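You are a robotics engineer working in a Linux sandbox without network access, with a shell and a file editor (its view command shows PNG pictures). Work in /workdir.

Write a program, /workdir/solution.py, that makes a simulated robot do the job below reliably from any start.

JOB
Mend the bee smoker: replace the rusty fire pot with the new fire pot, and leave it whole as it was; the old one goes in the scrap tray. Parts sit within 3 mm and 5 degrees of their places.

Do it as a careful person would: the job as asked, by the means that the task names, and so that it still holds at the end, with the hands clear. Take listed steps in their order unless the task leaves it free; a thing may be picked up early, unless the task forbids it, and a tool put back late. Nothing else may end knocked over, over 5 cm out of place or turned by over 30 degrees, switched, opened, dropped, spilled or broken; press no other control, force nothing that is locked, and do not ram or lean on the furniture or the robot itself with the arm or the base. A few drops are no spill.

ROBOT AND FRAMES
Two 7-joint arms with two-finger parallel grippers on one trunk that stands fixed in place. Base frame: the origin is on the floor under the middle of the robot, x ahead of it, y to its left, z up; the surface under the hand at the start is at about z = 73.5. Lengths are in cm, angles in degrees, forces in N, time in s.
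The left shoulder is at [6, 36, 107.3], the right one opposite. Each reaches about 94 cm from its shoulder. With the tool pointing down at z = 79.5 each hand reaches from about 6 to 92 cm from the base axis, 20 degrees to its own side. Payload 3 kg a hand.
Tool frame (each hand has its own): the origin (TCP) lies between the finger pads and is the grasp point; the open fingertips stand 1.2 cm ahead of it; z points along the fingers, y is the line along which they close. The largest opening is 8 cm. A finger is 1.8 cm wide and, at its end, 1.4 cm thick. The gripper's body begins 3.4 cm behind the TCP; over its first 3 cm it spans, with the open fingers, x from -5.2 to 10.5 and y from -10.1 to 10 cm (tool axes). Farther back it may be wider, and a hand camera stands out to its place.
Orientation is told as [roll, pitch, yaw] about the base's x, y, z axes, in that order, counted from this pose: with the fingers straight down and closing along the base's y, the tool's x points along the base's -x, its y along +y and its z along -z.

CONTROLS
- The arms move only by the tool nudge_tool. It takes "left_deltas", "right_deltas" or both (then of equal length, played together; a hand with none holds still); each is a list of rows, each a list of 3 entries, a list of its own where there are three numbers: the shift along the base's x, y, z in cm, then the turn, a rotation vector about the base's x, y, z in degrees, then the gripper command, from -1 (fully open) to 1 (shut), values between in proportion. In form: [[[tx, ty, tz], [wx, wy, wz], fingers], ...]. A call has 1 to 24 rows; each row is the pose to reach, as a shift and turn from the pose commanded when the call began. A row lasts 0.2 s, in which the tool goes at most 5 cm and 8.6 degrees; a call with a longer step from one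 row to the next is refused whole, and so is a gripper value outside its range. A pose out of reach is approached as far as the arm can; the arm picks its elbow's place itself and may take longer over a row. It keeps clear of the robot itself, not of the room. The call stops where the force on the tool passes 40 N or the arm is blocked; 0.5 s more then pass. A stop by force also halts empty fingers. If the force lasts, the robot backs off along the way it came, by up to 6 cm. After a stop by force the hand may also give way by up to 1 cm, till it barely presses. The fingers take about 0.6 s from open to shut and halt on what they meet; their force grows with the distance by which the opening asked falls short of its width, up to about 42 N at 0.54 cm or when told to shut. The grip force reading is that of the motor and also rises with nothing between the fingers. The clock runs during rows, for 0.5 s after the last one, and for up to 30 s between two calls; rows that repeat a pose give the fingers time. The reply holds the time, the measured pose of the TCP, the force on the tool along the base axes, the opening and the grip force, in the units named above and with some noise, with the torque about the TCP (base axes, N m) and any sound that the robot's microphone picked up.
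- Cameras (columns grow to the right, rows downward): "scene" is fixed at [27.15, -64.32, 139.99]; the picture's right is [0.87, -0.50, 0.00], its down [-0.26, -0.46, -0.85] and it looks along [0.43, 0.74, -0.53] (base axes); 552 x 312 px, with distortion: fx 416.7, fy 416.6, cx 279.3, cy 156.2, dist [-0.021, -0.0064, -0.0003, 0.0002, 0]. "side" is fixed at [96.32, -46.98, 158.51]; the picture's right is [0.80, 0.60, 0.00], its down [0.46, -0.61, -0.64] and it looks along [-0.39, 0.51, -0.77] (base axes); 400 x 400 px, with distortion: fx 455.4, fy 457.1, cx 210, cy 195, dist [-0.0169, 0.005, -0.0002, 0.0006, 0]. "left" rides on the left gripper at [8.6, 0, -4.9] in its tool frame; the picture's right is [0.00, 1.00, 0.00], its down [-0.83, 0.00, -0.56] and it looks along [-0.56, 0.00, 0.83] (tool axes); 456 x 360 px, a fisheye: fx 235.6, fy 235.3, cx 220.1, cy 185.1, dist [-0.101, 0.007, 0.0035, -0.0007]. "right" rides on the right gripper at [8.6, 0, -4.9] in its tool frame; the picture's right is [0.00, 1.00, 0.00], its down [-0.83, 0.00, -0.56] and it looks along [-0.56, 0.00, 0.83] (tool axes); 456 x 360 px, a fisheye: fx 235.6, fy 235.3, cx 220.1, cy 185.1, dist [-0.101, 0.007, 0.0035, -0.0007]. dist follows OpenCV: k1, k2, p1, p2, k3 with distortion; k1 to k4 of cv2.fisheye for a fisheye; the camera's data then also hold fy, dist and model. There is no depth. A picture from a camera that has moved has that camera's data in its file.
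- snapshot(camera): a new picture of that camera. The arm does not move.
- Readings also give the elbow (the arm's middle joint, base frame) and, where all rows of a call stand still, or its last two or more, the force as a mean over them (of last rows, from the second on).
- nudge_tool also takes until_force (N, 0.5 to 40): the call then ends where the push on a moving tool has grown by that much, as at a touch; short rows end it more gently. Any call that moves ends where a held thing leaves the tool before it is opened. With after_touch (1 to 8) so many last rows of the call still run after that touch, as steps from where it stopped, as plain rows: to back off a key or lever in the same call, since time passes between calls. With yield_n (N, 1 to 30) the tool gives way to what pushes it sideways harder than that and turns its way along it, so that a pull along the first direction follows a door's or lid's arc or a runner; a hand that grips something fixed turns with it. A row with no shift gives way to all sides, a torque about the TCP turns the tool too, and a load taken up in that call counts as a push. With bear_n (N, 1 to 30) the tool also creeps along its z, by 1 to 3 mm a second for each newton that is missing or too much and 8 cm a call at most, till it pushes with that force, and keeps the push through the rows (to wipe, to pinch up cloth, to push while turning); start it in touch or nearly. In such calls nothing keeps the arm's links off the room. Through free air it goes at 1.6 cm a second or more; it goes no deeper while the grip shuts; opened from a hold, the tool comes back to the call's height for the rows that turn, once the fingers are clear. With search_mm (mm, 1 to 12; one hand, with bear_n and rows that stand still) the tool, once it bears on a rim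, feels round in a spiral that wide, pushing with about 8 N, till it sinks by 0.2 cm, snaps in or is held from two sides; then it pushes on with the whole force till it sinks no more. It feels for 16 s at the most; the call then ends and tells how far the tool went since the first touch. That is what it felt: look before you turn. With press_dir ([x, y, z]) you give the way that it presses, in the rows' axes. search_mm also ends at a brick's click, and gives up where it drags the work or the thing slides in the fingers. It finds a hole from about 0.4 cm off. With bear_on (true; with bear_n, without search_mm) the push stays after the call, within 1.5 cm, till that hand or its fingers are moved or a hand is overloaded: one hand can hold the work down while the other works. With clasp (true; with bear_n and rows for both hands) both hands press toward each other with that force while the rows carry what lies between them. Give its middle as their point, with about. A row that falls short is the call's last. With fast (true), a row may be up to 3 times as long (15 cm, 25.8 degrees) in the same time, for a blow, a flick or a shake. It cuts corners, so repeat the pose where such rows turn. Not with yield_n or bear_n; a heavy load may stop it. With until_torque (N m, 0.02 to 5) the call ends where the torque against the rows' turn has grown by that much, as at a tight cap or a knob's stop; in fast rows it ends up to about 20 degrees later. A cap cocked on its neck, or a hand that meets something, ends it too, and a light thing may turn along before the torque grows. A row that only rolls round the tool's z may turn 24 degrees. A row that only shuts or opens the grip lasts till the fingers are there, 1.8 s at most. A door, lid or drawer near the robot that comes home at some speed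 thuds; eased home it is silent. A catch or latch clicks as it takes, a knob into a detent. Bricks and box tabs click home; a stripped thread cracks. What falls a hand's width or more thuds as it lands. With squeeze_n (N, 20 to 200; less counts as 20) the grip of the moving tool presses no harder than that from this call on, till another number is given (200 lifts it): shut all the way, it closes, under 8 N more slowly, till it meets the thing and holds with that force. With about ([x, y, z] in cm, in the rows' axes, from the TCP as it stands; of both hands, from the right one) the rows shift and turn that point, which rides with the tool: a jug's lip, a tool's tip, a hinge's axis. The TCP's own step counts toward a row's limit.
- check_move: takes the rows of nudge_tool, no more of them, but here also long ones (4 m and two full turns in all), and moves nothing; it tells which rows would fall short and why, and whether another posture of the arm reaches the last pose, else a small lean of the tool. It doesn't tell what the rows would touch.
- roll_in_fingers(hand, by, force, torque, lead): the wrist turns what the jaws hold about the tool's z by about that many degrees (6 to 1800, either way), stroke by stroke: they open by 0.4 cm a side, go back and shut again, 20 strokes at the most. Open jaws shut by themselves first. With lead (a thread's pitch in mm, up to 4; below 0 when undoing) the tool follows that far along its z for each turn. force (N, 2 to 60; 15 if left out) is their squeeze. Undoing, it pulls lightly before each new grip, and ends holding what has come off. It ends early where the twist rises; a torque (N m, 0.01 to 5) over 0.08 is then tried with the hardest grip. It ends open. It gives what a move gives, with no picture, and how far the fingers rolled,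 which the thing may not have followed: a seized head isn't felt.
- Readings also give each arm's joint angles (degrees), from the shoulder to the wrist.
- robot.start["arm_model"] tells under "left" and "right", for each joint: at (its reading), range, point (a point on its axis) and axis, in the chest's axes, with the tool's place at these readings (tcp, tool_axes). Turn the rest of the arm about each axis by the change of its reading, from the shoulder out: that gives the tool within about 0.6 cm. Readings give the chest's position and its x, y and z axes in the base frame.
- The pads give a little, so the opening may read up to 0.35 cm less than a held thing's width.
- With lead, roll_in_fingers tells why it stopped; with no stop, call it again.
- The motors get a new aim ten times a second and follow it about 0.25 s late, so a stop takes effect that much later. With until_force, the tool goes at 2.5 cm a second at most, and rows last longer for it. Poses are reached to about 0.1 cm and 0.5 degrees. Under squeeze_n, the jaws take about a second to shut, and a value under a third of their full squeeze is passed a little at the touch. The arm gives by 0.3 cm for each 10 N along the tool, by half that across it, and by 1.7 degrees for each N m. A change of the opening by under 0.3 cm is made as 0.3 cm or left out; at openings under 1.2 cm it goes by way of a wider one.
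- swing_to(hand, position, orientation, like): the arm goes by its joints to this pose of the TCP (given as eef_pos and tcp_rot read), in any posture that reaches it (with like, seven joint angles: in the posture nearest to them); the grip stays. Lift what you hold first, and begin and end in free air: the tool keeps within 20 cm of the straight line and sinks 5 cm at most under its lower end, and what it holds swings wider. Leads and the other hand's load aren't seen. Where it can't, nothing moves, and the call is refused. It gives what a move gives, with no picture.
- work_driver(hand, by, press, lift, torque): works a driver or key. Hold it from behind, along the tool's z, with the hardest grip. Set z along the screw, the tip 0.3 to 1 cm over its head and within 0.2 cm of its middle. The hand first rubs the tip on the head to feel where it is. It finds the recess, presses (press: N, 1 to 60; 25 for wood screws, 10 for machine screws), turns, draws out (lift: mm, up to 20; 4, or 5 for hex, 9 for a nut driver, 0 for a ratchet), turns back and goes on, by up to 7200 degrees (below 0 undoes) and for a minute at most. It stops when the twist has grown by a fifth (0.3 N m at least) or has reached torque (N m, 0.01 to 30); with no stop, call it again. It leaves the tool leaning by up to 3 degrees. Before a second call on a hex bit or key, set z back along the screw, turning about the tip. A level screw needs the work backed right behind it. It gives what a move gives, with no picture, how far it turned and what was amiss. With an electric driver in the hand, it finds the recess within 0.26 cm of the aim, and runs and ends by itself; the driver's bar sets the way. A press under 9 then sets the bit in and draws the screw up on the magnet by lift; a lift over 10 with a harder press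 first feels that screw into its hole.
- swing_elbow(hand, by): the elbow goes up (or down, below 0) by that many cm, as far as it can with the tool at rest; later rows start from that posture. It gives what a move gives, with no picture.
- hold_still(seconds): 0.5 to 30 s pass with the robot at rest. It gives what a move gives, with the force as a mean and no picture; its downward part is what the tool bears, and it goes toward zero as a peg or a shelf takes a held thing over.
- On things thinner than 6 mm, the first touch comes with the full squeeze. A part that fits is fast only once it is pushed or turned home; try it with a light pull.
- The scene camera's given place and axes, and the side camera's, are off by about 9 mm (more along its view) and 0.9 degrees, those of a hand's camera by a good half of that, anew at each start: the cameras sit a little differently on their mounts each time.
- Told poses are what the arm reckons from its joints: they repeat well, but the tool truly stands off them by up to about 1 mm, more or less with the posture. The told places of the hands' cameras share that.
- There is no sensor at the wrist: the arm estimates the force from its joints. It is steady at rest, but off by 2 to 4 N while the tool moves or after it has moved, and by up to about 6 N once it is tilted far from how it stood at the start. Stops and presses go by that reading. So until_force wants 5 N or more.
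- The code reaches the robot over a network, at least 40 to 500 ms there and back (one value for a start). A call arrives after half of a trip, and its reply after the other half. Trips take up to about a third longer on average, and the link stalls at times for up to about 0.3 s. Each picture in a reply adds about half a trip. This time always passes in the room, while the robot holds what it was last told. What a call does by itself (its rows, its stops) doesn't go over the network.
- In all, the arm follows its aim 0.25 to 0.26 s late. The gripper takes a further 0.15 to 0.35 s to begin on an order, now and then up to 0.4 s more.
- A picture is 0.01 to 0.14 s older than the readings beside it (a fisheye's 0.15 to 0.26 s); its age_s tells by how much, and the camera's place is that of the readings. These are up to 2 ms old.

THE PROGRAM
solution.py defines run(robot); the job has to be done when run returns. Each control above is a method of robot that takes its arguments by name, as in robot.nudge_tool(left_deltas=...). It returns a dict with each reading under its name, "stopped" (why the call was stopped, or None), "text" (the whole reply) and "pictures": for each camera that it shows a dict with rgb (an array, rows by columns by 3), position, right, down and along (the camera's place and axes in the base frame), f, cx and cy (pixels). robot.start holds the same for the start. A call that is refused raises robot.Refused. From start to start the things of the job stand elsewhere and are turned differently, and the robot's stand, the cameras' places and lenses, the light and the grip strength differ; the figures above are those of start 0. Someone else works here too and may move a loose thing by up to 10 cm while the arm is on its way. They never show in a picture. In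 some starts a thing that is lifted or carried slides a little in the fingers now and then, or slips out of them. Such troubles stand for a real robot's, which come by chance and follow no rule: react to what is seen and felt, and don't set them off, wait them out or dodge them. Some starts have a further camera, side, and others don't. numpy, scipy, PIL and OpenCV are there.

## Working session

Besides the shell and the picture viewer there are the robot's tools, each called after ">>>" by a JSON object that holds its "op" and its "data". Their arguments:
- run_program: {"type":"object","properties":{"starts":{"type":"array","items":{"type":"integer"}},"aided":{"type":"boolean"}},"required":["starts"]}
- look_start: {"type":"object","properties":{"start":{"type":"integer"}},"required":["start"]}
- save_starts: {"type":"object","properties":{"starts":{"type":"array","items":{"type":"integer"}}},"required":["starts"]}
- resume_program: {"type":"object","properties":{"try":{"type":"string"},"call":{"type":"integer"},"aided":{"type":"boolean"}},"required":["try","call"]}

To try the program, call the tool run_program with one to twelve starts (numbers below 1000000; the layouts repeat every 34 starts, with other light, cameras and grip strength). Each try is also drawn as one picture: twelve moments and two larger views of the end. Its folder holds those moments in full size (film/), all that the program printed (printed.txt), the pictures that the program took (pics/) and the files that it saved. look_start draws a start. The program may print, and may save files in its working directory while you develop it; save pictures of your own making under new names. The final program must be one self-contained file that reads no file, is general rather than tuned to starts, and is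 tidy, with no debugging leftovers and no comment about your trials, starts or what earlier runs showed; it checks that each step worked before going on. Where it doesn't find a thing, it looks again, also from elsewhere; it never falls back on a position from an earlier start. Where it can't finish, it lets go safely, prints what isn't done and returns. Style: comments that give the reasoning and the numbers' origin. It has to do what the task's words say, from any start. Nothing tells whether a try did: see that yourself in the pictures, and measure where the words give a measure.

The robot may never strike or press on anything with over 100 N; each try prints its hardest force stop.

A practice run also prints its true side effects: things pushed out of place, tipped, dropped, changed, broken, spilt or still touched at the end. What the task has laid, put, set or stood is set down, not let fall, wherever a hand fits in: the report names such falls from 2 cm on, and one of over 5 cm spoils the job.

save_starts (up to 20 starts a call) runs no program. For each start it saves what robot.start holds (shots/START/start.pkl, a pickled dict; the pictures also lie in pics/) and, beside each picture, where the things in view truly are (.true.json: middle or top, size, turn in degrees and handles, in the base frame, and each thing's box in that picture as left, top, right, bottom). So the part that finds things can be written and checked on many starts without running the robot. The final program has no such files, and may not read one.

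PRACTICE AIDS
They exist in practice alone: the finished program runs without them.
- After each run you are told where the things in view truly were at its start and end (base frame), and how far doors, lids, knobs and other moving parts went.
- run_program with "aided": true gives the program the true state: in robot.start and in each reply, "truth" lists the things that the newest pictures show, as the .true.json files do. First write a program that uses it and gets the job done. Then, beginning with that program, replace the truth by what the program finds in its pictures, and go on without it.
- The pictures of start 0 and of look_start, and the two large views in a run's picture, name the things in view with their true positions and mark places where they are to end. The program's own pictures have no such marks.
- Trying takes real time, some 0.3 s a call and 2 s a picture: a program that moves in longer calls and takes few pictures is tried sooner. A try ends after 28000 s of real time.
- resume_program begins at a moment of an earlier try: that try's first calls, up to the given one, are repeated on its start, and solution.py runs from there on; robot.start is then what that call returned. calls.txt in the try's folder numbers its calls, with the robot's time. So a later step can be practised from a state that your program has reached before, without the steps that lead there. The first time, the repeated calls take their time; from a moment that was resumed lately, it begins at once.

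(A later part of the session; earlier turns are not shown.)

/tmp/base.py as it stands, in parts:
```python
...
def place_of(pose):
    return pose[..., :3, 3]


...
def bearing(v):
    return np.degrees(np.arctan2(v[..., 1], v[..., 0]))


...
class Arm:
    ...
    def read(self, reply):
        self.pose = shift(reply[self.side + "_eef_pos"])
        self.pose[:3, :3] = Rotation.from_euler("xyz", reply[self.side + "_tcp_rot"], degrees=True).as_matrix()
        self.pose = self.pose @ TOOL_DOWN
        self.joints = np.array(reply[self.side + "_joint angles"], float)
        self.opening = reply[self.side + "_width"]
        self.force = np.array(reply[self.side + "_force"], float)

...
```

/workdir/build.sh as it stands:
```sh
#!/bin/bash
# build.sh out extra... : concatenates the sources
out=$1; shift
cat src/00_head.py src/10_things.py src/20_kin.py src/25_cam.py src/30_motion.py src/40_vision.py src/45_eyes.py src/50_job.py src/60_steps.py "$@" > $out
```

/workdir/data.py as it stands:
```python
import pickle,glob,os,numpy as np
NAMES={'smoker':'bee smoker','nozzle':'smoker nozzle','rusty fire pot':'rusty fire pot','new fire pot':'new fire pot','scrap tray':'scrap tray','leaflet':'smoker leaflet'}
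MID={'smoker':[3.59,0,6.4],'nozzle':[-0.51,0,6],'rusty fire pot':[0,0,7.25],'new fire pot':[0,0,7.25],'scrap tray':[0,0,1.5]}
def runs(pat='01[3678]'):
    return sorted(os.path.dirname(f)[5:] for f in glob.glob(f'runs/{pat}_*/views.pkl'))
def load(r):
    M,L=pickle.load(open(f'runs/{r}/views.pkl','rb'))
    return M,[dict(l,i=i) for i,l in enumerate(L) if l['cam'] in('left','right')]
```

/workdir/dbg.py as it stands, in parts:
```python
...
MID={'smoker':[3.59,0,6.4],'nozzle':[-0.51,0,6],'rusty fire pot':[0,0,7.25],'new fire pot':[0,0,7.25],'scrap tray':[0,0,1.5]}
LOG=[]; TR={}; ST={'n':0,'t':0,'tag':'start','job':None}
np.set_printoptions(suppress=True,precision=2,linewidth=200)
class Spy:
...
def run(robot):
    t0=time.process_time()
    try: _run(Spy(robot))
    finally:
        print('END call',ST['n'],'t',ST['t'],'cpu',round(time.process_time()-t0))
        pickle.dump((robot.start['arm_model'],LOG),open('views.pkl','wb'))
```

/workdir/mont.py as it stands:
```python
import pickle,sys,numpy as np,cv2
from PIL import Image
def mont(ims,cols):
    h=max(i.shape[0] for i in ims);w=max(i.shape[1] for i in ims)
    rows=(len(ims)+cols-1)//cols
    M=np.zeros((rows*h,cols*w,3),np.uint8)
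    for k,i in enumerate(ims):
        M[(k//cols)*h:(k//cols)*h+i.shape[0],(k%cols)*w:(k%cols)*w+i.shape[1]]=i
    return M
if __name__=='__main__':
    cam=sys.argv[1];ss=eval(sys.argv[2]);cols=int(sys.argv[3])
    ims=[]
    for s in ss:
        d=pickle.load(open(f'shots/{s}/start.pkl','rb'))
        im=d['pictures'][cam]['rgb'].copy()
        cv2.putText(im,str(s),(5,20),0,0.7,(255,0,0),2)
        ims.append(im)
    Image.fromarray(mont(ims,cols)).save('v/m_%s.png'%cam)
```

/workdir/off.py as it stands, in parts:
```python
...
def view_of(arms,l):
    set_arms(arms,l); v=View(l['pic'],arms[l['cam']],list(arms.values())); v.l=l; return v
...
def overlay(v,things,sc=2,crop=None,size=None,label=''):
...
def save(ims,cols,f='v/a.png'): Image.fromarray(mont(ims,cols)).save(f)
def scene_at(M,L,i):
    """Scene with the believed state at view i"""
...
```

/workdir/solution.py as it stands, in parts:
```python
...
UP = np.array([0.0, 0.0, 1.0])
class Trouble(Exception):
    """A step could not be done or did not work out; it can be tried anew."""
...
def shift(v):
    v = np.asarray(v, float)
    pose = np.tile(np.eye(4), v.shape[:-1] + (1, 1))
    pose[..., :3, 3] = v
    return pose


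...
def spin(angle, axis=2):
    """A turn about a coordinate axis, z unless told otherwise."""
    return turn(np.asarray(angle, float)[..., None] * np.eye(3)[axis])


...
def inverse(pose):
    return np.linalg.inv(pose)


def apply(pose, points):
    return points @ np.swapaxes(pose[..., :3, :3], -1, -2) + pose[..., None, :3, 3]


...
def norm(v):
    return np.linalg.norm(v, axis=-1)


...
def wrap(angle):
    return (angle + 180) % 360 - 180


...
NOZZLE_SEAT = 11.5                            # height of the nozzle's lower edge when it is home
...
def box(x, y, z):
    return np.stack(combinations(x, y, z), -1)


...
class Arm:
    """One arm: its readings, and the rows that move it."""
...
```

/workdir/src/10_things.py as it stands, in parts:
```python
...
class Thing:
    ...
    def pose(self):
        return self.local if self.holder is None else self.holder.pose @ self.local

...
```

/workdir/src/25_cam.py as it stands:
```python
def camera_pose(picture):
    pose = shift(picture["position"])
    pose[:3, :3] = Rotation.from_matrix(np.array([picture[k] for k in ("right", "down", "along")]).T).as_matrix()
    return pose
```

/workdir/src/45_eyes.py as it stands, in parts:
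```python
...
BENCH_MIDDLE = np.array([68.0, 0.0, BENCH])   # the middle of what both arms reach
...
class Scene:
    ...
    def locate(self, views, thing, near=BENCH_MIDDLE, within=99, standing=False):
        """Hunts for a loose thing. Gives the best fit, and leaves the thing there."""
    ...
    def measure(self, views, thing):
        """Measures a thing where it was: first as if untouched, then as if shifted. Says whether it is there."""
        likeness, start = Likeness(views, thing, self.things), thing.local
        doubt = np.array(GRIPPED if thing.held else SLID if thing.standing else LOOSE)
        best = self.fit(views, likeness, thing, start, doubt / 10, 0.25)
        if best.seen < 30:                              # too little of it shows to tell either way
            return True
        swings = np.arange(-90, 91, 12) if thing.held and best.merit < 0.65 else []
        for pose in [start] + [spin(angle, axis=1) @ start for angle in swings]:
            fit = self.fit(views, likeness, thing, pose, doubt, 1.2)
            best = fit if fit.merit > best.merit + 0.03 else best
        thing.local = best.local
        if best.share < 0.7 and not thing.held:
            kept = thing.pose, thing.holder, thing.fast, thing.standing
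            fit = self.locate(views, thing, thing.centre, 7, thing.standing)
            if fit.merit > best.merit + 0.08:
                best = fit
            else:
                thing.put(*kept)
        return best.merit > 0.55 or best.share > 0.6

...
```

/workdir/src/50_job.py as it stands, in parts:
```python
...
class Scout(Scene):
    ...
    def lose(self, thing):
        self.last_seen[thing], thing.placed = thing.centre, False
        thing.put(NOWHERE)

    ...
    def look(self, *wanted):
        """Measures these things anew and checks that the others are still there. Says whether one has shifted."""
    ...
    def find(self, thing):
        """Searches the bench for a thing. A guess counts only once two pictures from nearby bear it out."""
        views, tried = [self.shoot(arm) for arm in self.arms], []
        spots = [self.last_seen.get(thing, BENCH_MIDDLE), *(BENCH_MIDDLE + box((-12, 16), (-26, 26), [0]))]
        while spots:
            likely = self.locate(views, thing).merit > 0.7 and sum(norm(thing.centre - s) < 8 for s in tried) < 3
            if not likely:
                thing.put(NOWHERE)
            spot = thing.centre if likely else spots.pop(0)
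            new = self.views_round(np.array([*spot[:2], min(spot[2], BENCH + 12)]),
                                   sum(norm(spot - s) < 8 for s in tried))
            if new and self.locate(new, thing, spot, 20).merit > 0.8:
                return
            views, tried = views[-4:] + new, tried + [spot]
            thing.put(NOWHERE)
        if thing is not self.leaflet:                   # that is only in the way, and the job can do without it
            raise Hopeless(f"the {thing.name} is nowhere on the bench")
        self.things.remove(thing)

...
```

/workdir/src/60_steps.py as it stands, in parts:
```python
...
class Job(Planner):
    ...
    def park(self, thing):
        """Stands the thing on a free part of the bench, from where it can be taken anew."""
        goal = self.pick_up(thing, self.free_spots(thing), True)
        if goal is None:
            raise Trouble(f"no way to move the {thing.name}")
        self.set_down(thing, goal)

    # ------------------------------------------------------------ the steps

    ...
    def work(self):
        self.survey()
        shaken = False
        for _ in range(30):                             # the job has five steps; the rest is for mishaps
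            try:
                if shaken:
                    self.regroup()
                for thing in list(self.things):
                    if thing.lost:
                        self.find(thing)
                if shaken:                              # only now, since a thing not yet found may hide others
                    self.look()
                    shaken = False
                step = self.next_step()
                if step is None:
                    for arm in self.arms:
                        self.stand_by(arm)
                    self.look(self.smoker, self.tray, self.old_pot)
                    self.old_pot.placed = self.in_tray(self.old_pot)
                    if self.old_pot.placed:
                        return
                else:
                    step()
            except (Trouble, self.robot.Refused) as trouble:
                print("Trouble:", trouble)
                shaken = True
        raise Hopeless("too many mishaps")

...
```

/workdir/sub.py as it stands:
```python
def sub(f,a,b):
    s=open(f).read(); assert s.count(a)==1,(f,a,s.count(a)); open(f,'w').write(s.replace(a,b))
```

View /workdir/v/a.png

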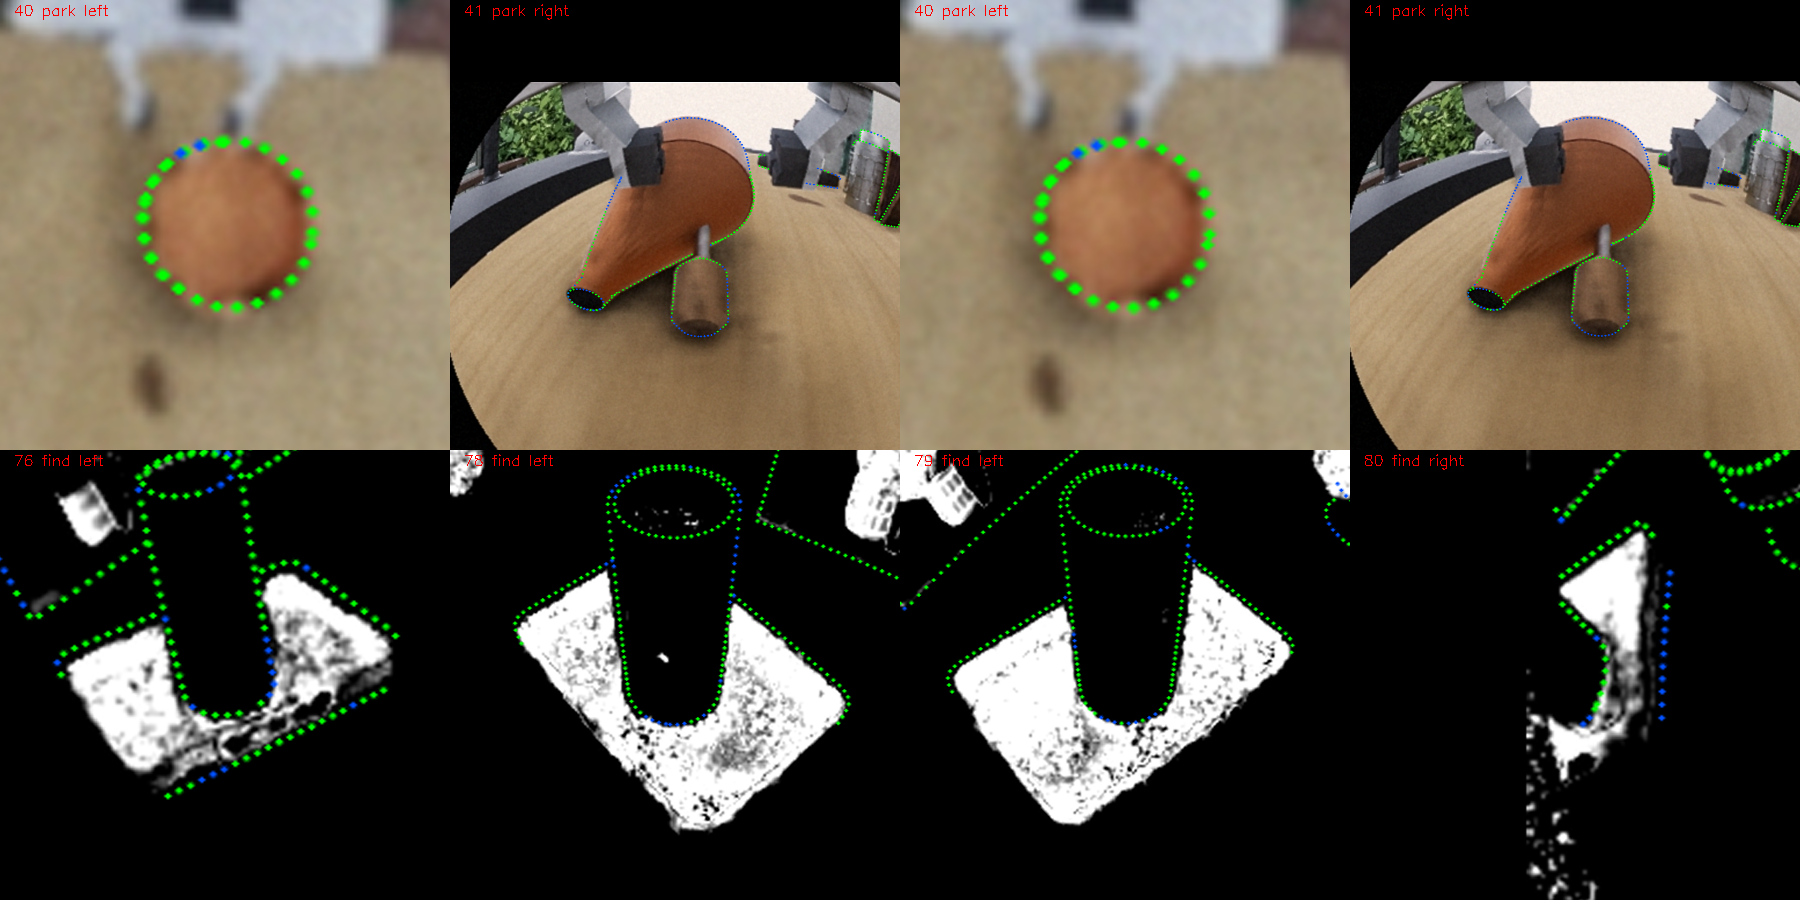

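```bash
cd /workdir && export OMP_NUM_THREADS=1 OPENBLAS_NUM_THREADS=1 && python - <<'EOF'
from sub import sub
sub('src/45_eyes.py','''        if best.share < 0.7 and not thing.held:''','''        if best.share < 0.7 and best.merit < 0.8 and not thing.held:''')
sub('src/45_eyes.py','''fit.merit > best.merit + 0.08:''','''fit.merit > best.merit + 0.12:''')
sub('src/50_job.py','''        spots = [self.last_seen.get(thing, BENCH_MIDDLE), *(BENCH_MIDDLE + box((-12, 16), (-26, 26), [0]))]
''','''        last = self.last_seen.get(thing, BENCH_MIDDLE)
        spots = [last, *(BENCH_MIDDLE + box((-12, 16), (-26, 26), [0]))]
''')
sub('src/50_job.py','''            if new and self.locate(new, thing, spot, 20).merit > 0.8:
                return
''','''            if new and self.locate(new, thing, spot, 20).merit + 0.15 * (norm(thing.centre - last) < 0.7) > 0.8:
                return
''')
sub('src/50_job.py','''A guess counts only once two pictures from nearby bear it out."""''','''A guess counts only once two pictures from nearby bear it out;
        less proof will do for a thing that turns out to be just where it was."""''')
sub('src/60_steps.py','''                    self.look()
                    shaken = False''','''                    self.look(*self.things)
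                    shaken = False''')
sub('src/60_steps.py','''        if goal is None:
            raise Trouble(f"no way to move the {thing.name}")
''','''        if goal is None:
            if not thing.held:
                self.lose(thing)                        # it may not lie as it seems to, so it is looked for anew
            raise Trouble(f"no way to move the {thing.name}")
''')
sub('dbg.py','''np.set_printoptions''','''import builtins
LF=open('log.txt','w')
def print(*a):
    builtins.print(*a,file=LF,flush=True)
    if str(a[0]).startswith(('Stopped','END')): builtins.print(*a)
    if str(a[0]).startswith('Trouble'): ST['tr'].append(str(a[1]).replace('the ','').replace(' out of fingers','').replace('fire ',''))
np.set_printoptions''')
sub('dbg.py',"'job':None}","'job':None,'tr':[]}")
sub('dbg.py','''        print('END call',ST['n'],'t',ST['t'],'cpu',round(time.process_time()-t0))''','''        v=''
        if all(k in TR for k in('bee smoker','smoker nozzle')):
            s,n=TR['bee smoker'][0],TR['smoker nozzle'][0]
            B=shift(s['centre'])@spin(s['yaw'])@shift(-np.array(MID['smoker']))
            v=f"nozzle {(apply(inverse(B),np.array([n['centre']]))[0]-MID['nozzle']-NOZZLE_SEAT*UP).round(2)} yaw {wrap(n['yaw']-s['yaw'])} tilt {n['tilt']}"
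        print('END',v,'cpu',round(time.process_time()-t0),ST['tr'][:6])''')
EOF
./build.sh solution.py dbg.py; python -c "import solution"; rm -f log.txt; df -h /workdir | tail -1; du -sh runs
```

```text
/dev/vda        252G  3.2G   78G   4% /
1.7G	runs
```

>>> {"op": "run_program", "data": {"starts": [14,16,17,18,20,21,22,23,24,31,32,33], "aided": true}}

```text
start 14: the program ran to its end; ended at 319 s after 132 calls; force stops 0; side effects: none; picture: runs/022_start14/film.png
truly, at the start (base frame, cm): bee smoker middle [73.9, -3.6, 79.9], turned -63.0 degrees; new fire pot middle [73.7, -24.8, 80.7], turned -27.0 degrees; smoker nozzle middle [72.1, 0.0, 91.0], turned -63.0 degrees; porch scrap top [63.1, 22.7, 73.9], turned -55.0 degrees; scrap tray middle [63.1, 22.7, 75.0], turned -55.0 degrees
truly, at the end (base frame, cm): bee smoker middle [73.7, -2.7, 79.9], turned -64.0 degrees; new fire pot middle [72.1, 0.4, 81.2], turned -1.0 degrees; smoker nozzle middle [71.9, 0.8, 91.0], turned -62.0 degrees; rusty fire pot middle [63.2, 22.6, 81.2], turned -56.0 degrees; porch scrap top [63.1, 22.7, 73.9], turned -55.0 degrees; scrap tray middle [63.1, 22.7, 75.0], turned -55.0 degrees
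END nozzle [ 0.17 -0.08  0.  ] yaw 2.0 tilt 0 cpu 55 ['nozzle slipped']

start 16: the program ran to its end; ended at 333 s after 156 calls; force stops 0; side effects: none; picture: runs/022_start16/film.png
truly, at the start (base frame, cm): bee smoker middle [55.1, -1.4, 79.9], turned -135.0 degrees; new fire pot middle [71.7, 0.5, 80.7], turned 33.0 degrees; smoker nozzle middle [58.0, 1.5, 91.0], turned -135.0 degrees; porch scrap top [62.3, 20.7, 73.9], turned -54.0 degrees; scrap tray middle [62.3, 20.7, 75.0], turned -54.0 degrees
truly, at the end (base frame, cm): bee smoker middle [55.5, -0.9, 79.9], turned -135.0 degrees; new fire pot middle [58.0, 1.6, 81.2], turned 24.0 degrees; smoker nozzle middle [58.4, 1.9, 91.0], turned -134.0 degrees; rusty fire pot middle [62.3, 20.6, 81.2], turned -113.0 degrees; porch scrap top [62.3, 20.7, 73.9], turned -54.0 degrees; scrap tray middle [62.3, 20.7, 75.0], turned -54.0 degrees
END nozzle [0.07 0.07 0.  ] yaw 1.0 tilt 0 cpu 66 ['nozzle slipped', 'rusty pot slipped']

start 17: the program ran to its end; ended at 291 s after 87 calls; force stops 0; side effects: porch smoker nozzle is still touched; picture: runs/022_start17/film.png
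truly, at the start (base frame, cm): bee smoker middle [65.9, -4.0, 79.9], turned -115.0 degrees; new fire pot middle [51.4, -16.4, 80.7], turned -40.0 degrees; smoker nozzle middle [67.6, -0.3, 91.0], turned -115.0 degrees; porch scrap top [61.3, 23.9, 73.9], turned -90.0 degrees; scrap tray middle [61.3, 23.9, 75.0], turned -90.0 degrees
truly, at the end (base frame, cm): bee smoker middle [71.6, -1.0, 79.9], turned 138.0 degrees; new fire pot middle [51.4, -16.4, 80.7], turned -40.0 degrees; smoker nozzle middle [-6.4, 3.5, 77.0], turned -40.0 degrees; rusty fire pot middle [74.0, -3.4, 81.1], turned 140.0 degrees; porch scrap top [61.3, 23.9, 73.9], turned -90.0 degrees; scrap tray middle [61.3, 23.9, 75.0], turned -90.0 degrees
Stopped: the nozzle is nowhere on the bench. Not done: rusty fire pot into the scrap tray, new fire pot into the can, nozzle back on.
END nozzle [ 65.08  48.85 -14.  ] yaw -178.0 tilt 112 cpu 102 ['nozzle slipped', 'nozzle is not where it was']

start 18: the program ran to its end; ended at 267 s after 123 calls; force stops 0; side effects: none; picture: runs/022_start18/film.png
truly, at the start (base frame, cm): bee smoker middle [60.7, -16.6, 79.9], turned -115.0 degrees; new fire pot middle [62.9, -35.4, 80.7], turned -135.0 degrees; smoker nozzle middle [62.4, -13.0, 91.0], turned -115.0 degrees; porch scrap top [68.3, 14.8, 73.9], turned -127.0 degrees; scrap tray middle [68.3, 14.8, 75.0], turned -127.0 degrees
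truly, at the end (base frame, cm): bee smoker middle [61.2, -16.3, 79.9], turned -115.0 degrees; new fire pot middle [62.6, -13.2, 81.2], turned -121.0 degrees; smoker nozzle middle [62.8, -12.7, 91.0], turned -114.0 degrees; rusty fire pot middle [68.3, 14.9, 81.2], turned -97.0 degrees; porch scrap top [68.3, 14.8, 73.9], turned -127.0 degrees
END nozzle [ 0.16 -0.07  0.  ] yaw 1.0 tilt 0 cpu 50 []

start 20: the program ran to its end; ended at 253 s after 120 calls; force stops 0; side effects: none; picture: runs/022_start20/film.png
truly, at the start (base frame, cm): bee smoker middle [67.4, 6.9, 79.9], turned -76.0 degrees; new fire pot middle [52.7, -1.5, 80.7], turned -41.0 degrees; smoker nozzle middle [66.5, 10.8, 91.0], turned -76.0 degrees; porch scrap top [52.0, 29.2, 73.9], turned -74.0 degrees; scrap tray middle [52.0, 29.2, 75.0], turned -74.0 degrees; smoker leaflet middle [95.9, -1.2, 86.8], turned -95.0 degrees
truly, at the end (base frame, cm): bee smoker middle [67.2, 8.4, 79.9], turned -77.0 degrees; new fire pot middle [66.4, 12.1, 81.2], turned -32.0 degrees; smoker nozzle middle [66.3, 12.3, 91.0], turned -76.0 degrees; rusty fire pot middle [52.0, 29.2, 81.2], turned -58.0 degrees; porch scrap top [52.0, 29.2, 73.9], turned -74.0 degrees; scrap tray middle [52.0, 29.2, 75.0], turned -74.0 degrees
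END nozzle [0.1 0.  0. ] yaw 1.0 tilt 1 cpu 46 []

start 21: the program ran to its end; ended at 262 s after 115 calls; force stops 0; side effects: none; picture: runs/022_start21/film.png
truly, at the start (base frame, cm): bee smoker middle [79.7, -9.0, 79.9], turned -59.0 degrees; new fire pot middle [83.4, -25.4, 80.7], turned -165.0 degrees; smoker nozzle middle [77.6, -5.6, 91.0], turned -59.0 degrees; porch scrap top [62.7, 13.9, 73.9], turned -126.0 degrees; scrap tray middle [62.7, 13.9, 75.0], turned -126.0 degrees
truly, at the end (base frame, cm): bee smoker middle [79.1, -7.8, 79.9], turned -57.0 degrees; new fire pot middle [77.1, -4.8, 81.2], turned -151.0 degrees; smoker nozzle middle [76.9, -4.4, 91.0], turned -57.0 degrees; rusty fire pot middle [62.7, 13.9, 81.2], turned -37.0 degrees; porch scrap top [62.7, 13.9, 73.9], turned -126.0 degrees; scrap tray middle [62.7, 13.9, 75.0], turned -126.0 degrees
END nozzle [0.05 0.01 0.  ] yaw 0.0 tilt 0 cpu 44 []

start 22: the program ran to its end; ended at 278 s after 120 calls; force stops 0; side effects: none; picture: runs/022_start22/film.png
truly, at the start (base frame, cm): bee smoker middle [66.9, 0.6, 79.9], turned -84.0 degrees; new fire pot middle [78.0, -20.0, 80.7], turned 150.0 degrees; smoker nozzle middle [66.5, 4.6, 91.0], turned -84.0 degrees; porch scrap top [78.7, 21.9, 73.9], turned -83.0 degrees; scrap tray middle [78.7, 21.9, 75.0], turned -83.0 degrees
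truly, at the end (base frame, cm): bee smoker middle [66.6, 2.0, 79.9], turned -83.0 degrees; new fire pot middle [66.2, 5.6, 81.2], turned 177.0 degrees; smoker nozzle middle [66.2, 5.9, 91.0], turned -83.0 degrees; rusty fire pot middle [78.6, 21.8, 81.2], turned -68.0 degrees; porch scrap top [78.7, 21.9, 73.9], turned -83.0 degrees
END nozzle [0.18 0.08 0.  ] yaw 0.0 tilt 1 cpu 52 []

start 23: the program ran to its end; ended at 303 s after 123 calls; force stops 0; side effects: none; picture: runs/022_start23/film.png
truly, at the start (base frame, cm): bee smoker middle [75.1, -11.8, 79.9], turned -107.0 degrees; new fire pot middle [53.5, -16.5, 80.7], turned 62.0 degrees; smoker nozzle middle [76.3, -7.9, 91.0], turned -107.0 degrees; porch scrap top [67.4, 17.7, 73.9], turned -80.0 degrees; scrap tray middle [67.4, 17.7, 75.0], turned -80.0 degrees
truly, at the end (base frame, cm): bee smoker middle [75.1, -11.3, 79.9], turned -107.0 degrees; new fire pot middle [76.1, -7.9, 81.2], turned 69.0 degrees; smoker nozzle middle [76.3, -7.4, 91.0], turned -106.0 degrees; rusty fire pot middle [67.4, 17.7, 81.2], turned -96.0 degrees; porch scrap top [67.4, 17.7, 73.9], turned -80.0 degrees; scrap tray middle [67.4, 17.7, 75.0], turned -80.0 degrees
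END nozzle [0.02 0.01 0.  ] yaw 1.0 tilt 0 cpu 46 []

start 24: the program ran to its end; ended at 411 s after 152 calls; force stops 0; side effects: porch smoker nozzle on the floor; picture: runs/022_start24/film.png
truly, at the start (base frame, cm): bee smoker middle [51.1, -8.2, 79.9], turned -94.0 degrees; new fire pot middle [64.8, -4.1, 80.7], turned 31.0 degrees; smoker nozzle middle [51.4, -4.2, 91.0], turned -94.0 degrees; porch scrap top [58.0, 20.7, 73.9], turned 162.0 degrees; scrap tray middle [58.0, 20.7, 75.0], turned 162.0 degrees
truly, at the end (base frame, cm): bee smoker middle [51.1, -7.7, 79.9], turned -94.0 degrees; new fire pot middle [51.4, -4.2, 81.2], turned 29.0 degrees; smoker nozzle middle [-2.1, -139.3, 3.0], turned -91.0 degrees; rusty fire pot middle [58.0, 20.6, 81.2], turned -79.0 degrees; porch scrap top [58.0, 20.7, 73.9], turned 162.0 degrees; scrap tray middle [58.0, 20.7, 75.0], turned 162.0 degrees
Stopped: the nozzle is nowhere on the bench. Not done: nozzle back on.
END nozzle [139.09 -43.89 -88.  ] yaw 3.0 tilt 112 cpu 99 ['new pot slipped', 'nozzle slipped']

start 31: the program ran to its end; ended at 322 s after 152 calls; force stops 0; side effects: none; picture: runs/022_start31/film.png
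truly, at the start (base frame, cm): bee smoker middle [75.6, -14.8, 79.9], turned -48.0 degrees; new fire pot middle [96.9, -31.7, 80.7], turned 80.0 degrees; smoker nozzle middle [72.9, -11.8, 91.0], turned -48.0 degrees; porch scrap top [78.7, 15.4, 73.9], turned -99.0 degrees; scrap tray middle [78.7, 15.4, 75.0], turned -99.0 degrees
truly, at the end (base frame, cm): bee smoker middle [75.3, -14.4, 79.9], turned -48.0 degrees; new fire pot middle [72.8, -11.8, 81.2], turned 84.0 degrees; smoker nozzle middle [72.6, -11.4, 91.0], turned -47.0 degrees; rusty fire pot middle [78.5, 15.4, 81.2], turned -32.0 degrees; porch scrap top [78.7, 15.4, 73.9], turned -99.0 degrees
END nozzle [0.06 0.   0.  ] yaw 1.0 tilt 1 cpu 65 ['nozzle slipped']

start 32: the program ran to its end; ended at 323 s after 140 calls; force stops 0; side effects: none; picture: runs/022_start32/film.png
truly, at the start (base frame, cm): bee smoker middle [82.1, -17.7, 79.9], turned -111.0 degrees; new fire pot middle [58.7, -12.1, 80.7], turned 96.0 degrees; smoker nozzle middle [83.5, -14.0, 91.0], turned -111.0 degrees; porch scrap top [78.3, 4.6, 73.9], turned 48.0 degrees
truly, at the end (base frame, cm): bee smoker middle [82.1, -17.5, 79.9], turned -111.0 degrees; new fire pot middle [83.3, -14.1, 81.2], turned 69.0 degrees; smoker nozzle middle [83.6, -13.7, 91.0], turned -111.0 degrees; rusty fire pot middle [78.3, 4.4, 81.2], turned -106.0 degrees; porch scrap top [78.3, 4.6, 73.9], turned 48.0 degrees
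END nozzle [0.01 0.04 0.  ] yaw 0.0 tilt 0 cpu 50 ['new pot slipped']

start 33: the program ran to its end; ended at 274 s after 120 calls; force stops 0; side effects: none; picture: runs/022_start33/film.png
truly, at the start (base frame, cm): bee smoker middle [75.1, -2.7, 79.9], turned -160.0 degrees; new fire pot middle [70.7, -22.2, 80.7], turned -52.0 degrees; smoker nozzle middle [78.9, -1.3, 91.0], turned -160.0 degrees; porch scrap top [62.5, 20.1, 73.9], turned -111.0 degrees; scrap tray middle [62.5, 20.1, 75.0], turned -111.0 degrees
truly, at the end (base frame, cm): bee smoker middle [75.7, -2.5, 79.9], turned -159.0 degrees; new fire pot middle [78.9, -1.3, 81.2], turned -36.0 degrees; smoker nozzle middle [79.5, -1.1, 91.0], turned -162.0 degrees; rusty fire pot middle [62.5, 20.0, 81.2], turned -156.0 degrees; porch scrap top [62.5, 20.1, 73.9], turned -111.0 degrees; scrap tray middle [62.5, 20.1, 75.0], turned -111.0 degrees
END nozzle [0.05 0.05 0.  ] yaw -3.0 tilt 0 cpu 51 []
```

```bash
cd /workdir && head -24 runs/022_start17/log.txt; echo; head -36 runs/022_start24/log.txt; sed -n 24,42p runs/022_start17/calls.txt | tr '\n' ';'
```

```text
survey  [call 0 t 0 view 2]
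take_nozzle_off  [call 17 t 42 view 10]
      call 31 t 89.8  ['heard: pop']
park nozzle [call 35 t 98 view 16]
      call 37 t 104.2 stopped in row 4 (left hand): the held thing left the tool; the commanded pose is now the  []
Trouble: the nozzle slipped out of the fingers
regroup  [call 37 t 104 view 16]
find nozzle [call 38 t 108 view 16]
      locate nozzle 0.91 share 0.80 col 0.57 n 109 [69.5 -0.4 90.5] 22
      locate nozzle 0.93 share 0.81 col 0.45 n 289 [68.8 -0.1 91.4] 7
   found nozzle [68.76 -0.15 91.4 ] tilt 7
take_nozzle_off  [call 46 t 125 view 22]
      call 53 t 152.1  ['heard: thud']
      locate nozzle 0.01 share 0.02 col 0.08 n 86 [63.8 11.3 77.8] 95
Trouble: the nozzle is not where it was
regroup  [call 55 t 152 view 26]
find nozzle [call 59 t 168 view 26]
      locate nozzle 0.18 share 0.43 col 0.14 n 7 [113.  -14.4  76.5] 111
      locate nozzle 0.14 share 0.31 col -0.08 n 55 [72.5 -0.9 74.4] 104
      locate nozzle 0.15 share 0.43 col 0.07 n 7 [113.  -14.4  76.5] 111
      locate nozzle 0.02 share 0.20 col -0.18 n 79 [68.6 -1.1 94.1] 80
      locate nozzle 0.09 share 0.17 col -0.00 n 23 [112.3 -15.9  76.5] 112
      locate nozzle 0.04 share 0.04 col 0.11 n 139 [72.4 21.5 73.2] 57
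      locate nozzle 0.12 share 0.75 col 0.00 n 4 [115.7 -14.6  76.5] 112

survey  [call 0 t 0 view 2]
take_nozzle_off  [call 18 t 41 view 10]
      call 32 t 85.3  ['heard: pop']
park nozzle [call 37 t 95 view 16]
scrap_old_pot  [call 47 t 116 view 20]
   pick rusty fire pot right 0
fit_new_pot  [call 69 t 166 view 26]
   pick new fire pot left 0
      call 78 t 190.2 stopped in row 5 (left hand): the held thing left the tool; the commanded pose is now the  []
Trouble: the new fire pot slipped out of the fingers
regroup  [call 78 t 190 view 28]
find new fire pot [call 81 t 199 view 28]
      locate new fire pot 0.94 share 0.85 col 0.41 n 137 [65.  -4.3 80.8] 0
      locate new fire pot 1.06 share 0.72 col 0.80 n 230 [65.  -4.2 80.8] 0
   found new fire pot [65.02 -4.22 80.75] tilt 0
fit_new_pot  [call 89 t 212 view 34]
   pick new fire pot left 0
   pot off [0.07 0.04] True
put_nozzle_on  [call 109 t 263 view 40]
   pick nozzle left 0
      call 120 t 290.4 stopped in row 9 (left hand): the held thing left the tool; the commanded pose is now the  ['heard: thud']
Trouble: the nozzle slipped out of the fingers
regroup  [call 120 t 290 view 42]
      call 121 t 295.6  ['heard: thud, thud, thud']
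find nozzle [call 123 t 299 view 42]
      locate nozzle 0.01 share 0.00 col 0.02 n 0 [109.1  -5.8  76.5] 111
      locate nozzle 0.16 share 0.31 col -0.17 n 67 [54.9 -9.9 76.5] 112
      locate nozzle 0.00 share 0.00 col 0.01 n 0 [109.1  -5.8  76.5] 111
      locate nozzle 0.19 share 0.31 col 0.20 n 16 [50.5  5.8 92.6] 37
      locate nozzle 0.00 share 0.00 col 0.01 n 0 [109.1  -5.8  76.5] 111
      locate nozzle 0.11 share 0.14 col 0.09 n 116 [69.9 24.4 75.9] 75
      locate nozzle 0.03 share 0.12 col -0.08 n 321 [49.2 -2.  93.1] 68
      locate nozzle 0.00 share 0.00 col 0.00 n 27 [101.7 -12.3  76.5] 112
      locate nozzle 0.15 share 0.27 col -0.09 n 235 [49.1 -6.3 93.7] 44
      locate nozzle 0.05 share 0.40 col -0.28 n 30 [103.8  25.5  78.8] 92
regroup  [call 150 t 404 view 54]
24 71.8 s nudge_tool;25 72.2 s snapshot;26 72.9 s snapshot;27 76.0 s nudge_tool;28 78.7 s nudge_tool;29 81.0 s nudge_tool;30 85.3 s nudge_tool;31 89.8 s nudge_tool;32 90.2 s snapshot;33 90.8 s snapshot;34 95.9 s nudge_tool;35 97.6 s nudge_tool;36 101.9 s nudge_tool;37 104.2 s nudge_tool;38 108.3 s nudge_tool;39 108.9 s snapshot;40 109.5 s snapshot;41 119.5 s nudge_tool;42 120.0 s snapshot;
```

View /workdir/runs/022_start17/film.png

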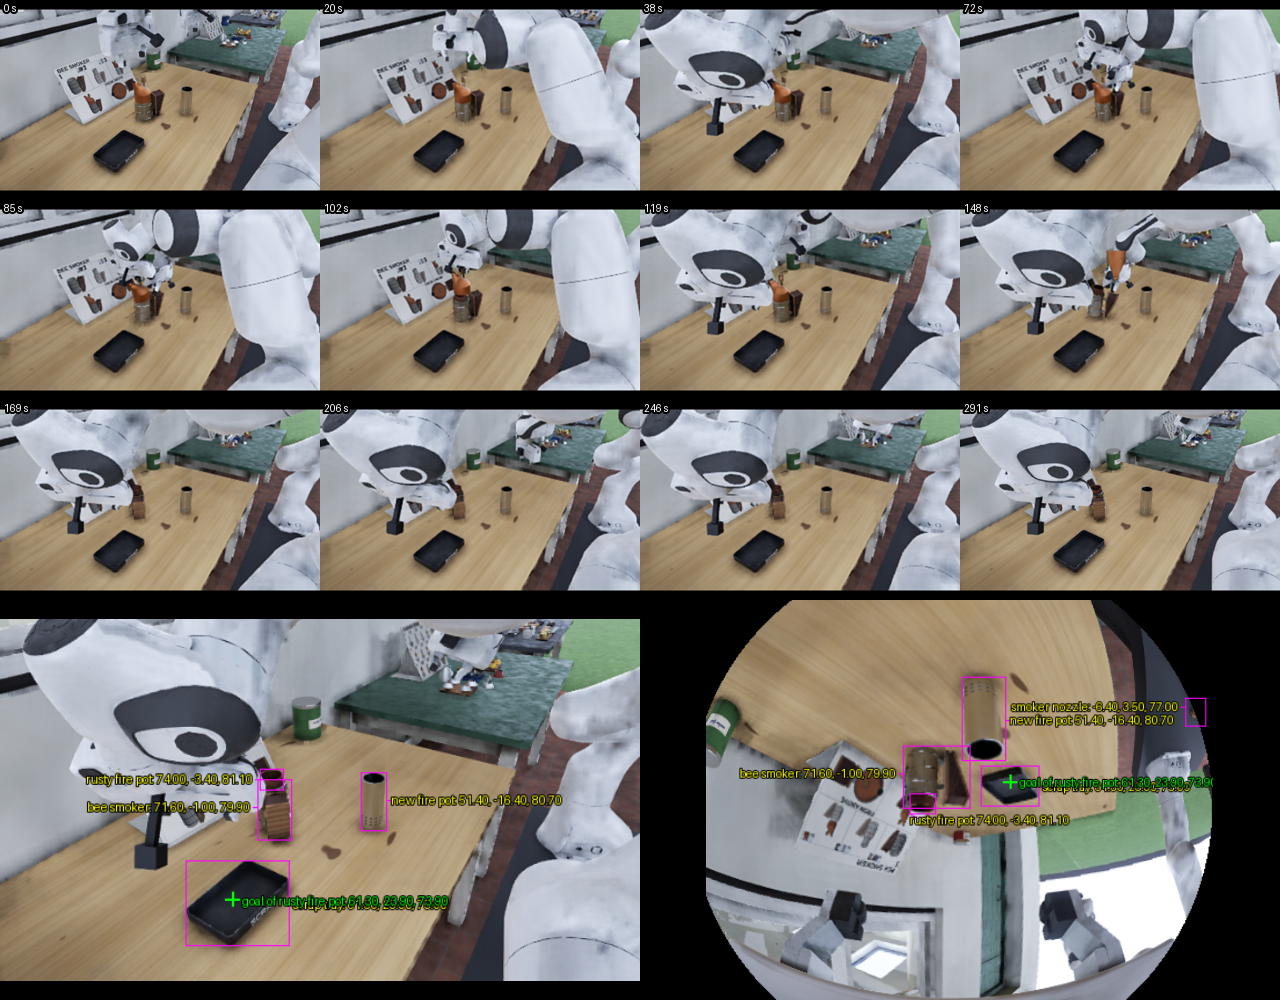

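```bash
cd /workdir && export OMP_NUM_THREADS=1 OPENBLAS_NUM_THREADS=1; ls runs/022_start17/film runs/022_start17/pics | head -80 | tr '\n' ' '; sed -n 44,58p runs/022_start17/calls.txt | tr '\n' ';'; cat > k6.py <<'EOF'
exec(open('off.py').read())
M,L=load('022_start17')
ims=[]
for i in (20,21,22,23,24,25):
    S,arms=scene_at(M,L,i); v=view_of(arms,L[i])
    print(i,L[i]['n'],L[i]['cam'],{k:(v['centre'],v['yaw'],v['tilt']) for k,v in L[i]['truth'].items() if 'smoker' in k},'bel',S.smoker.centre,bearing(S.smoker.pose[:3,0]).round(1))
    for a in arms.values(): print('    ',a.side,place_of(inverse(S.smoker.pose)@a.pose),(inverse(S.smoker.pose)@a.pose)[:3,2])
    ims.append(overlay(v,S.things,2,(S.smoker.centre+5*UP,18),480))
save(ims,3)
EOF
python k6.py
```

```text
runs/022_start17/film: 00_0s.png 01_20s.png 02_38s.png 03_72s.png 04_85s.png 05_102s.png 06_119s.png 07_148s.png 08_169s.png 09_206s.png 10_246s.png 11_291s.png  runs/022_start17/pics: 000_left.json 000_left.png 000_right.json 000_right.png 000_scene.json 000_scene.png 000_side.json 000_side.png 002_left.json 002_left.png 005_right.json 005_right.png 008_left.json 008_left.png 011_left.json 011_left.png 013_left.json 013_left.png 017_right.json 017_right.png 020_right.json 020_right.png 022_right.json 022_right.png 025_left.json 025_left.png 026_right.json 026_right.png 033_left.json 033_left.png 034_right.json 034_right.png 042_left.json 042_left.png 043_right.json 043_right.png 053_left.json 053_left.png 054_right.json 054_right.png 057_right.json 057_right.png 059_right.json 059_right.png 060_left.json 060_left.png 062_right.json 062_right.png 065_left.json 065_left.png 066_right.json 066_right.png 072_left.json 072_left.png 073_right.json 073_right.png 080_left.json 080_left.png 081_right.json 081_right.png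 084_left.json 084_left.png 086_left.json 086_left.png 090_right.json 44 125.3 s snapshot;45 129.5 s snapshot;46 130.2 s snapshot;47 140.5 s nudge_tool;48 140.9 s snapshot;49 141.5 s snapshot;50 144.3 s nudge_tool;51 146.0 s nudge_tool;52 148.1 s nudge_tool;53 152.1 s nudge_tool;54 152.5 s snapshot;55 153.1 s snapshot;56 157.4 s nudge_tool;57 159.5 s nudge_tool;58 164.4 s nudge_tool;20 45 left {'bee smoker': ([66.4, -3.1, 79.9], -115.0, 0), 'smoker nozzle': ([68.9, 0.0, 91.4], -117.0, 7), 'smoker leaflet': ([97.3, -0.9, 86.8], -95.0, 0)} bel [66.38 -3.06 79.9 ] -114.6
     left [-26.13 -30.86  35.78] [ 0.29  0.35 -0.89]
     right [10.09  2.25 35.05] [-0.02 -0.   -1.  ]
21 46 right {'bee smoker': ([66.4, -3.1, 79.9], -115.0, 0), 'smoker nozzle': ([68.9, 0.0, 91.4], -117.0, 7), 'smoker leaflet': ([97.3, -0.9, 86.8], -95.0, 0)} bel [66.38 -3.06 79.9 ] -114.6
     left [-26.13 -30.86  35.78] [ 0.29  0.35 -0.89]
     right [10.09  2.25 35.05] [-0.02 -0.   -1.  ]
22 48 left {'bee smoker': ([66.4, -3.1, 79.9], -115.0, 0), 'smoker nozzle': ([68.9, 0.0, 91.4], -117.0, 7), 'smoker leaflet': ([97.3, -0.9, 86.8], -95.0, 0)} bel [66.43 -3.1  79.9 ] -115.0
     left [-25.91 -31.16  35.78] [ 0.28  0.36 -0.89]
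     right [ 7.66  0.32 19.66] [-0.58 -0.58 -0.57]
23 49 right {'bee smoker': ([66.4, -3.1, 79.9], -115.0, 0), 'smoker nozzle': ([68.9, 0.0, 91.4], -117.0, 7), 'smoker leaflet': ([97.3, -0.9, 86.8], -95.0, 0)} bel [66.43 -3.1  79.9 ] -115.0
     left [-25.91 -31.16  35.78] [ 0.28  0.36 -0.89]
     right [ 7.66  0.32 19.66] [-0.58 -0.58 -0.57]
24 54 left {'bee smoker': ([71.6, -1.0, 79.9], 138.0, 0), 'smoker nozzle': ([-6.4, 3.5, 77.0], -40.0, 112), 'smoker leaflet': ([97.3, -0.9, 86.8], -95.0, 0)} bel [66.4  -2.88 79.9 ] -114.5
     left [ 1.7   1.48 28.36] [ 0.16 -0.02 -0.99]
     right [ 7.67  0.41 14.37] [-0.58 -0.58 -0.58]
25 55 right {'bee smoker': ([71.6, -1.0, 79.9], 138.0, 0), 'smoker nozzle': ([-6.4, 3.5, 77.0], -40.0, 112), 'smoker leaflet': ([97.3, -0.9, 86.8], -95.0, 0)} bel [66.4  -2.88 79.9 ] -114.5
     left [ 1.7   1.48 28.36] [ 0.16 -0.02 -0.99]
     right [ 7.67  0.41 14.37] [-0.58 -0.58 -0.58]
```

View /workdir/v/a.png

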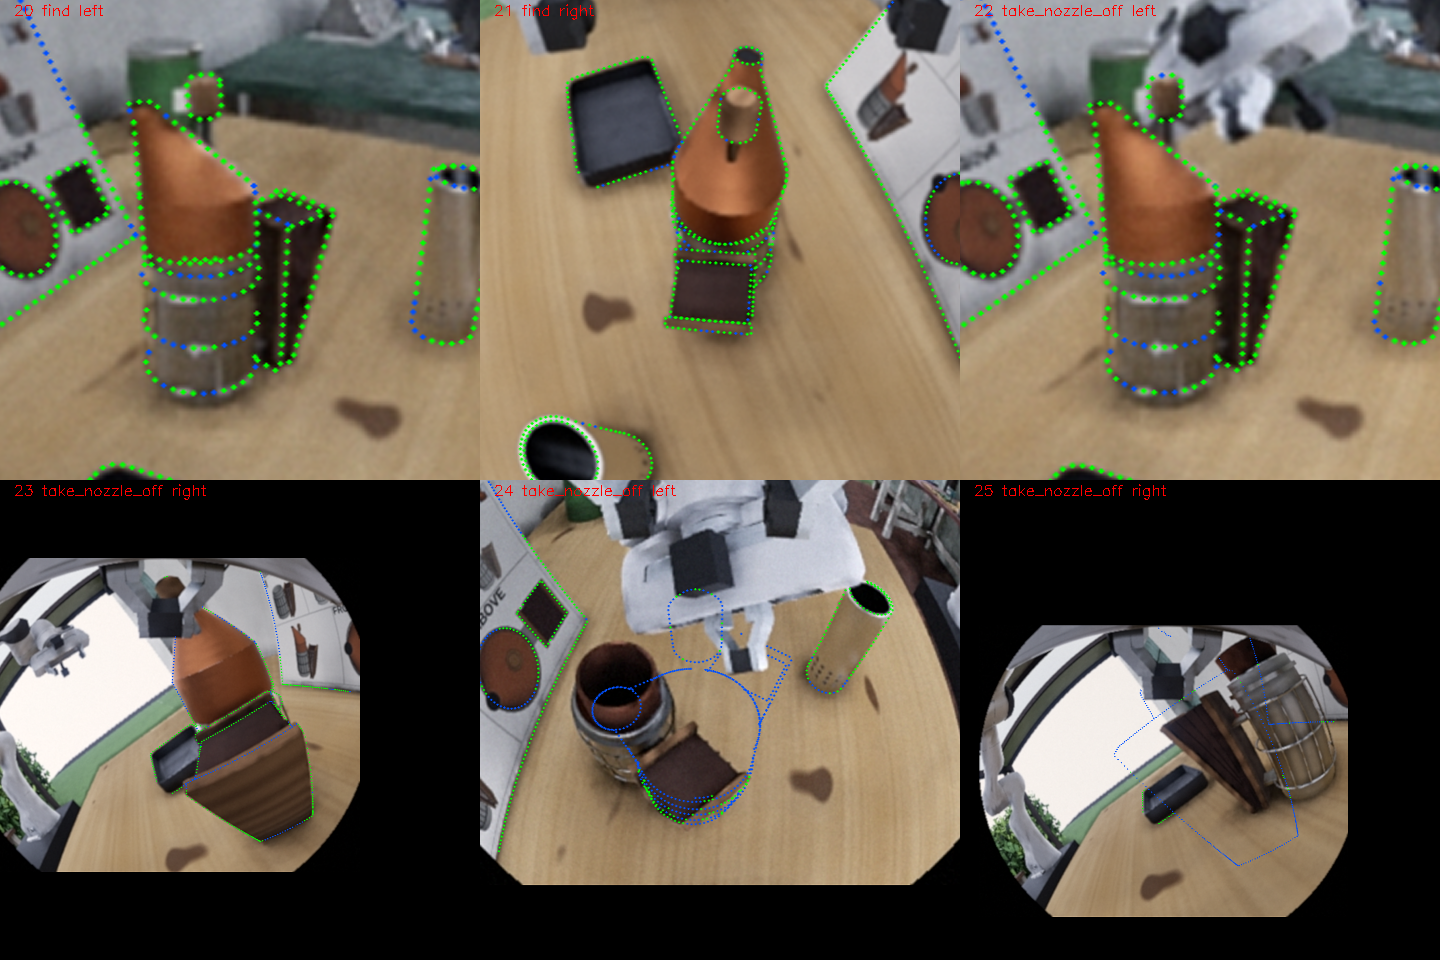

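```bash
cd /workdir && cp solution.py /tmp/sol_keep.py && cat > probe.py <<'EOF'
def run(robot):
    arm=Arm(robot,'right',lambda r:arm.read(r)) if 'right' in robot.start.get('pictures',{}) else None
    def tr(o): return {t['name'][-6:]:(t['centre'],t.get('yaw'),t.get('tilt')) for t in o.get('truth') or [] if 'smoker' in t['name'] and 'leaf' not in t['name']}
    print(robot.start['right_eef_pos'],robot.start['right_force'],robot.start['clock'])
    for k in range(3):
        robot.hold_still(seconds=0.5); o=robot.snapshot(camera='scene'); print('still',o['clock'],tr(o))
    for k in range(10):
        o=robot.nudge_tool(right_deltas=[[[0,0,-0.15],[0,0,0],1]])
        s=robot.snapshot(camera='left'); print(k,o['clock'],o['right_eef_pos'],o['right_force'],tr(s))
EOF
./build.sh solution.py probe.py
```

```text
(no output)
```

>>> {"op": "resume_program", "data": {"try": "022_start17", "call": 51, "aided": true}}

```text
start 17: the program crashed; ended at 148 s after 2 calls; force stops 0; side effects: none; picture: runs/023_start17/film.png
truly, at the start (base frame, cm): bee smoker middle [65.9, -4.0, 79.9], turned -115.0 degrees; new fire pot middle [51.4, -16.4, 80.7], turned -40.0 degrees; smoker nozzle middle [67.6, -0.3, 91.0], turned -115.0 degrees; porch scrap top [61.3, 23.9, 73.9], turned -90.0 degrees; scrap tray middle [61.3, 23.9, 75.0], turned -90.0 degrees
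truly, at the end (base frame, cm): bee smoker middle [66.4, -3.1, 79.9], turned -115.0 degrees; new fire pot middle [51.4, -16.4, 80.7], turned -40.0 degrees; smoker nozzle middle [68.9, 0.0, 91.4], turned -117.0 degrees; porch scrap top [61.3, 23.9, 73.9], turned -90.0 degrees; smoker leaflet middle [97.3, -0.9, 86.8], turned -95.0 degrees; scrap tray middle [61.3, 23.9, 75.0], turned -90.0 degrees
[65.08, -6.77, 88.71] [-1.1, 1.9, 2.9] 146.0
Traceback (most recent call last):
  File "solution.py", line 1530, in run
    robot.hold_still(seconds=0.5); o=robot.snapshot(camera='scene'); print('still',o['clock'],tr(o))
                                                                                   ~^^^^^^^^^
KeyError: 'clock'
```

```bash
cd /workdir && sed -i "s/print('still',o\['clock'\],tr(o))/print('still',tr(o))/" probe.py && ./build.sh solution.py probe.py
```

```text
(no output)
```

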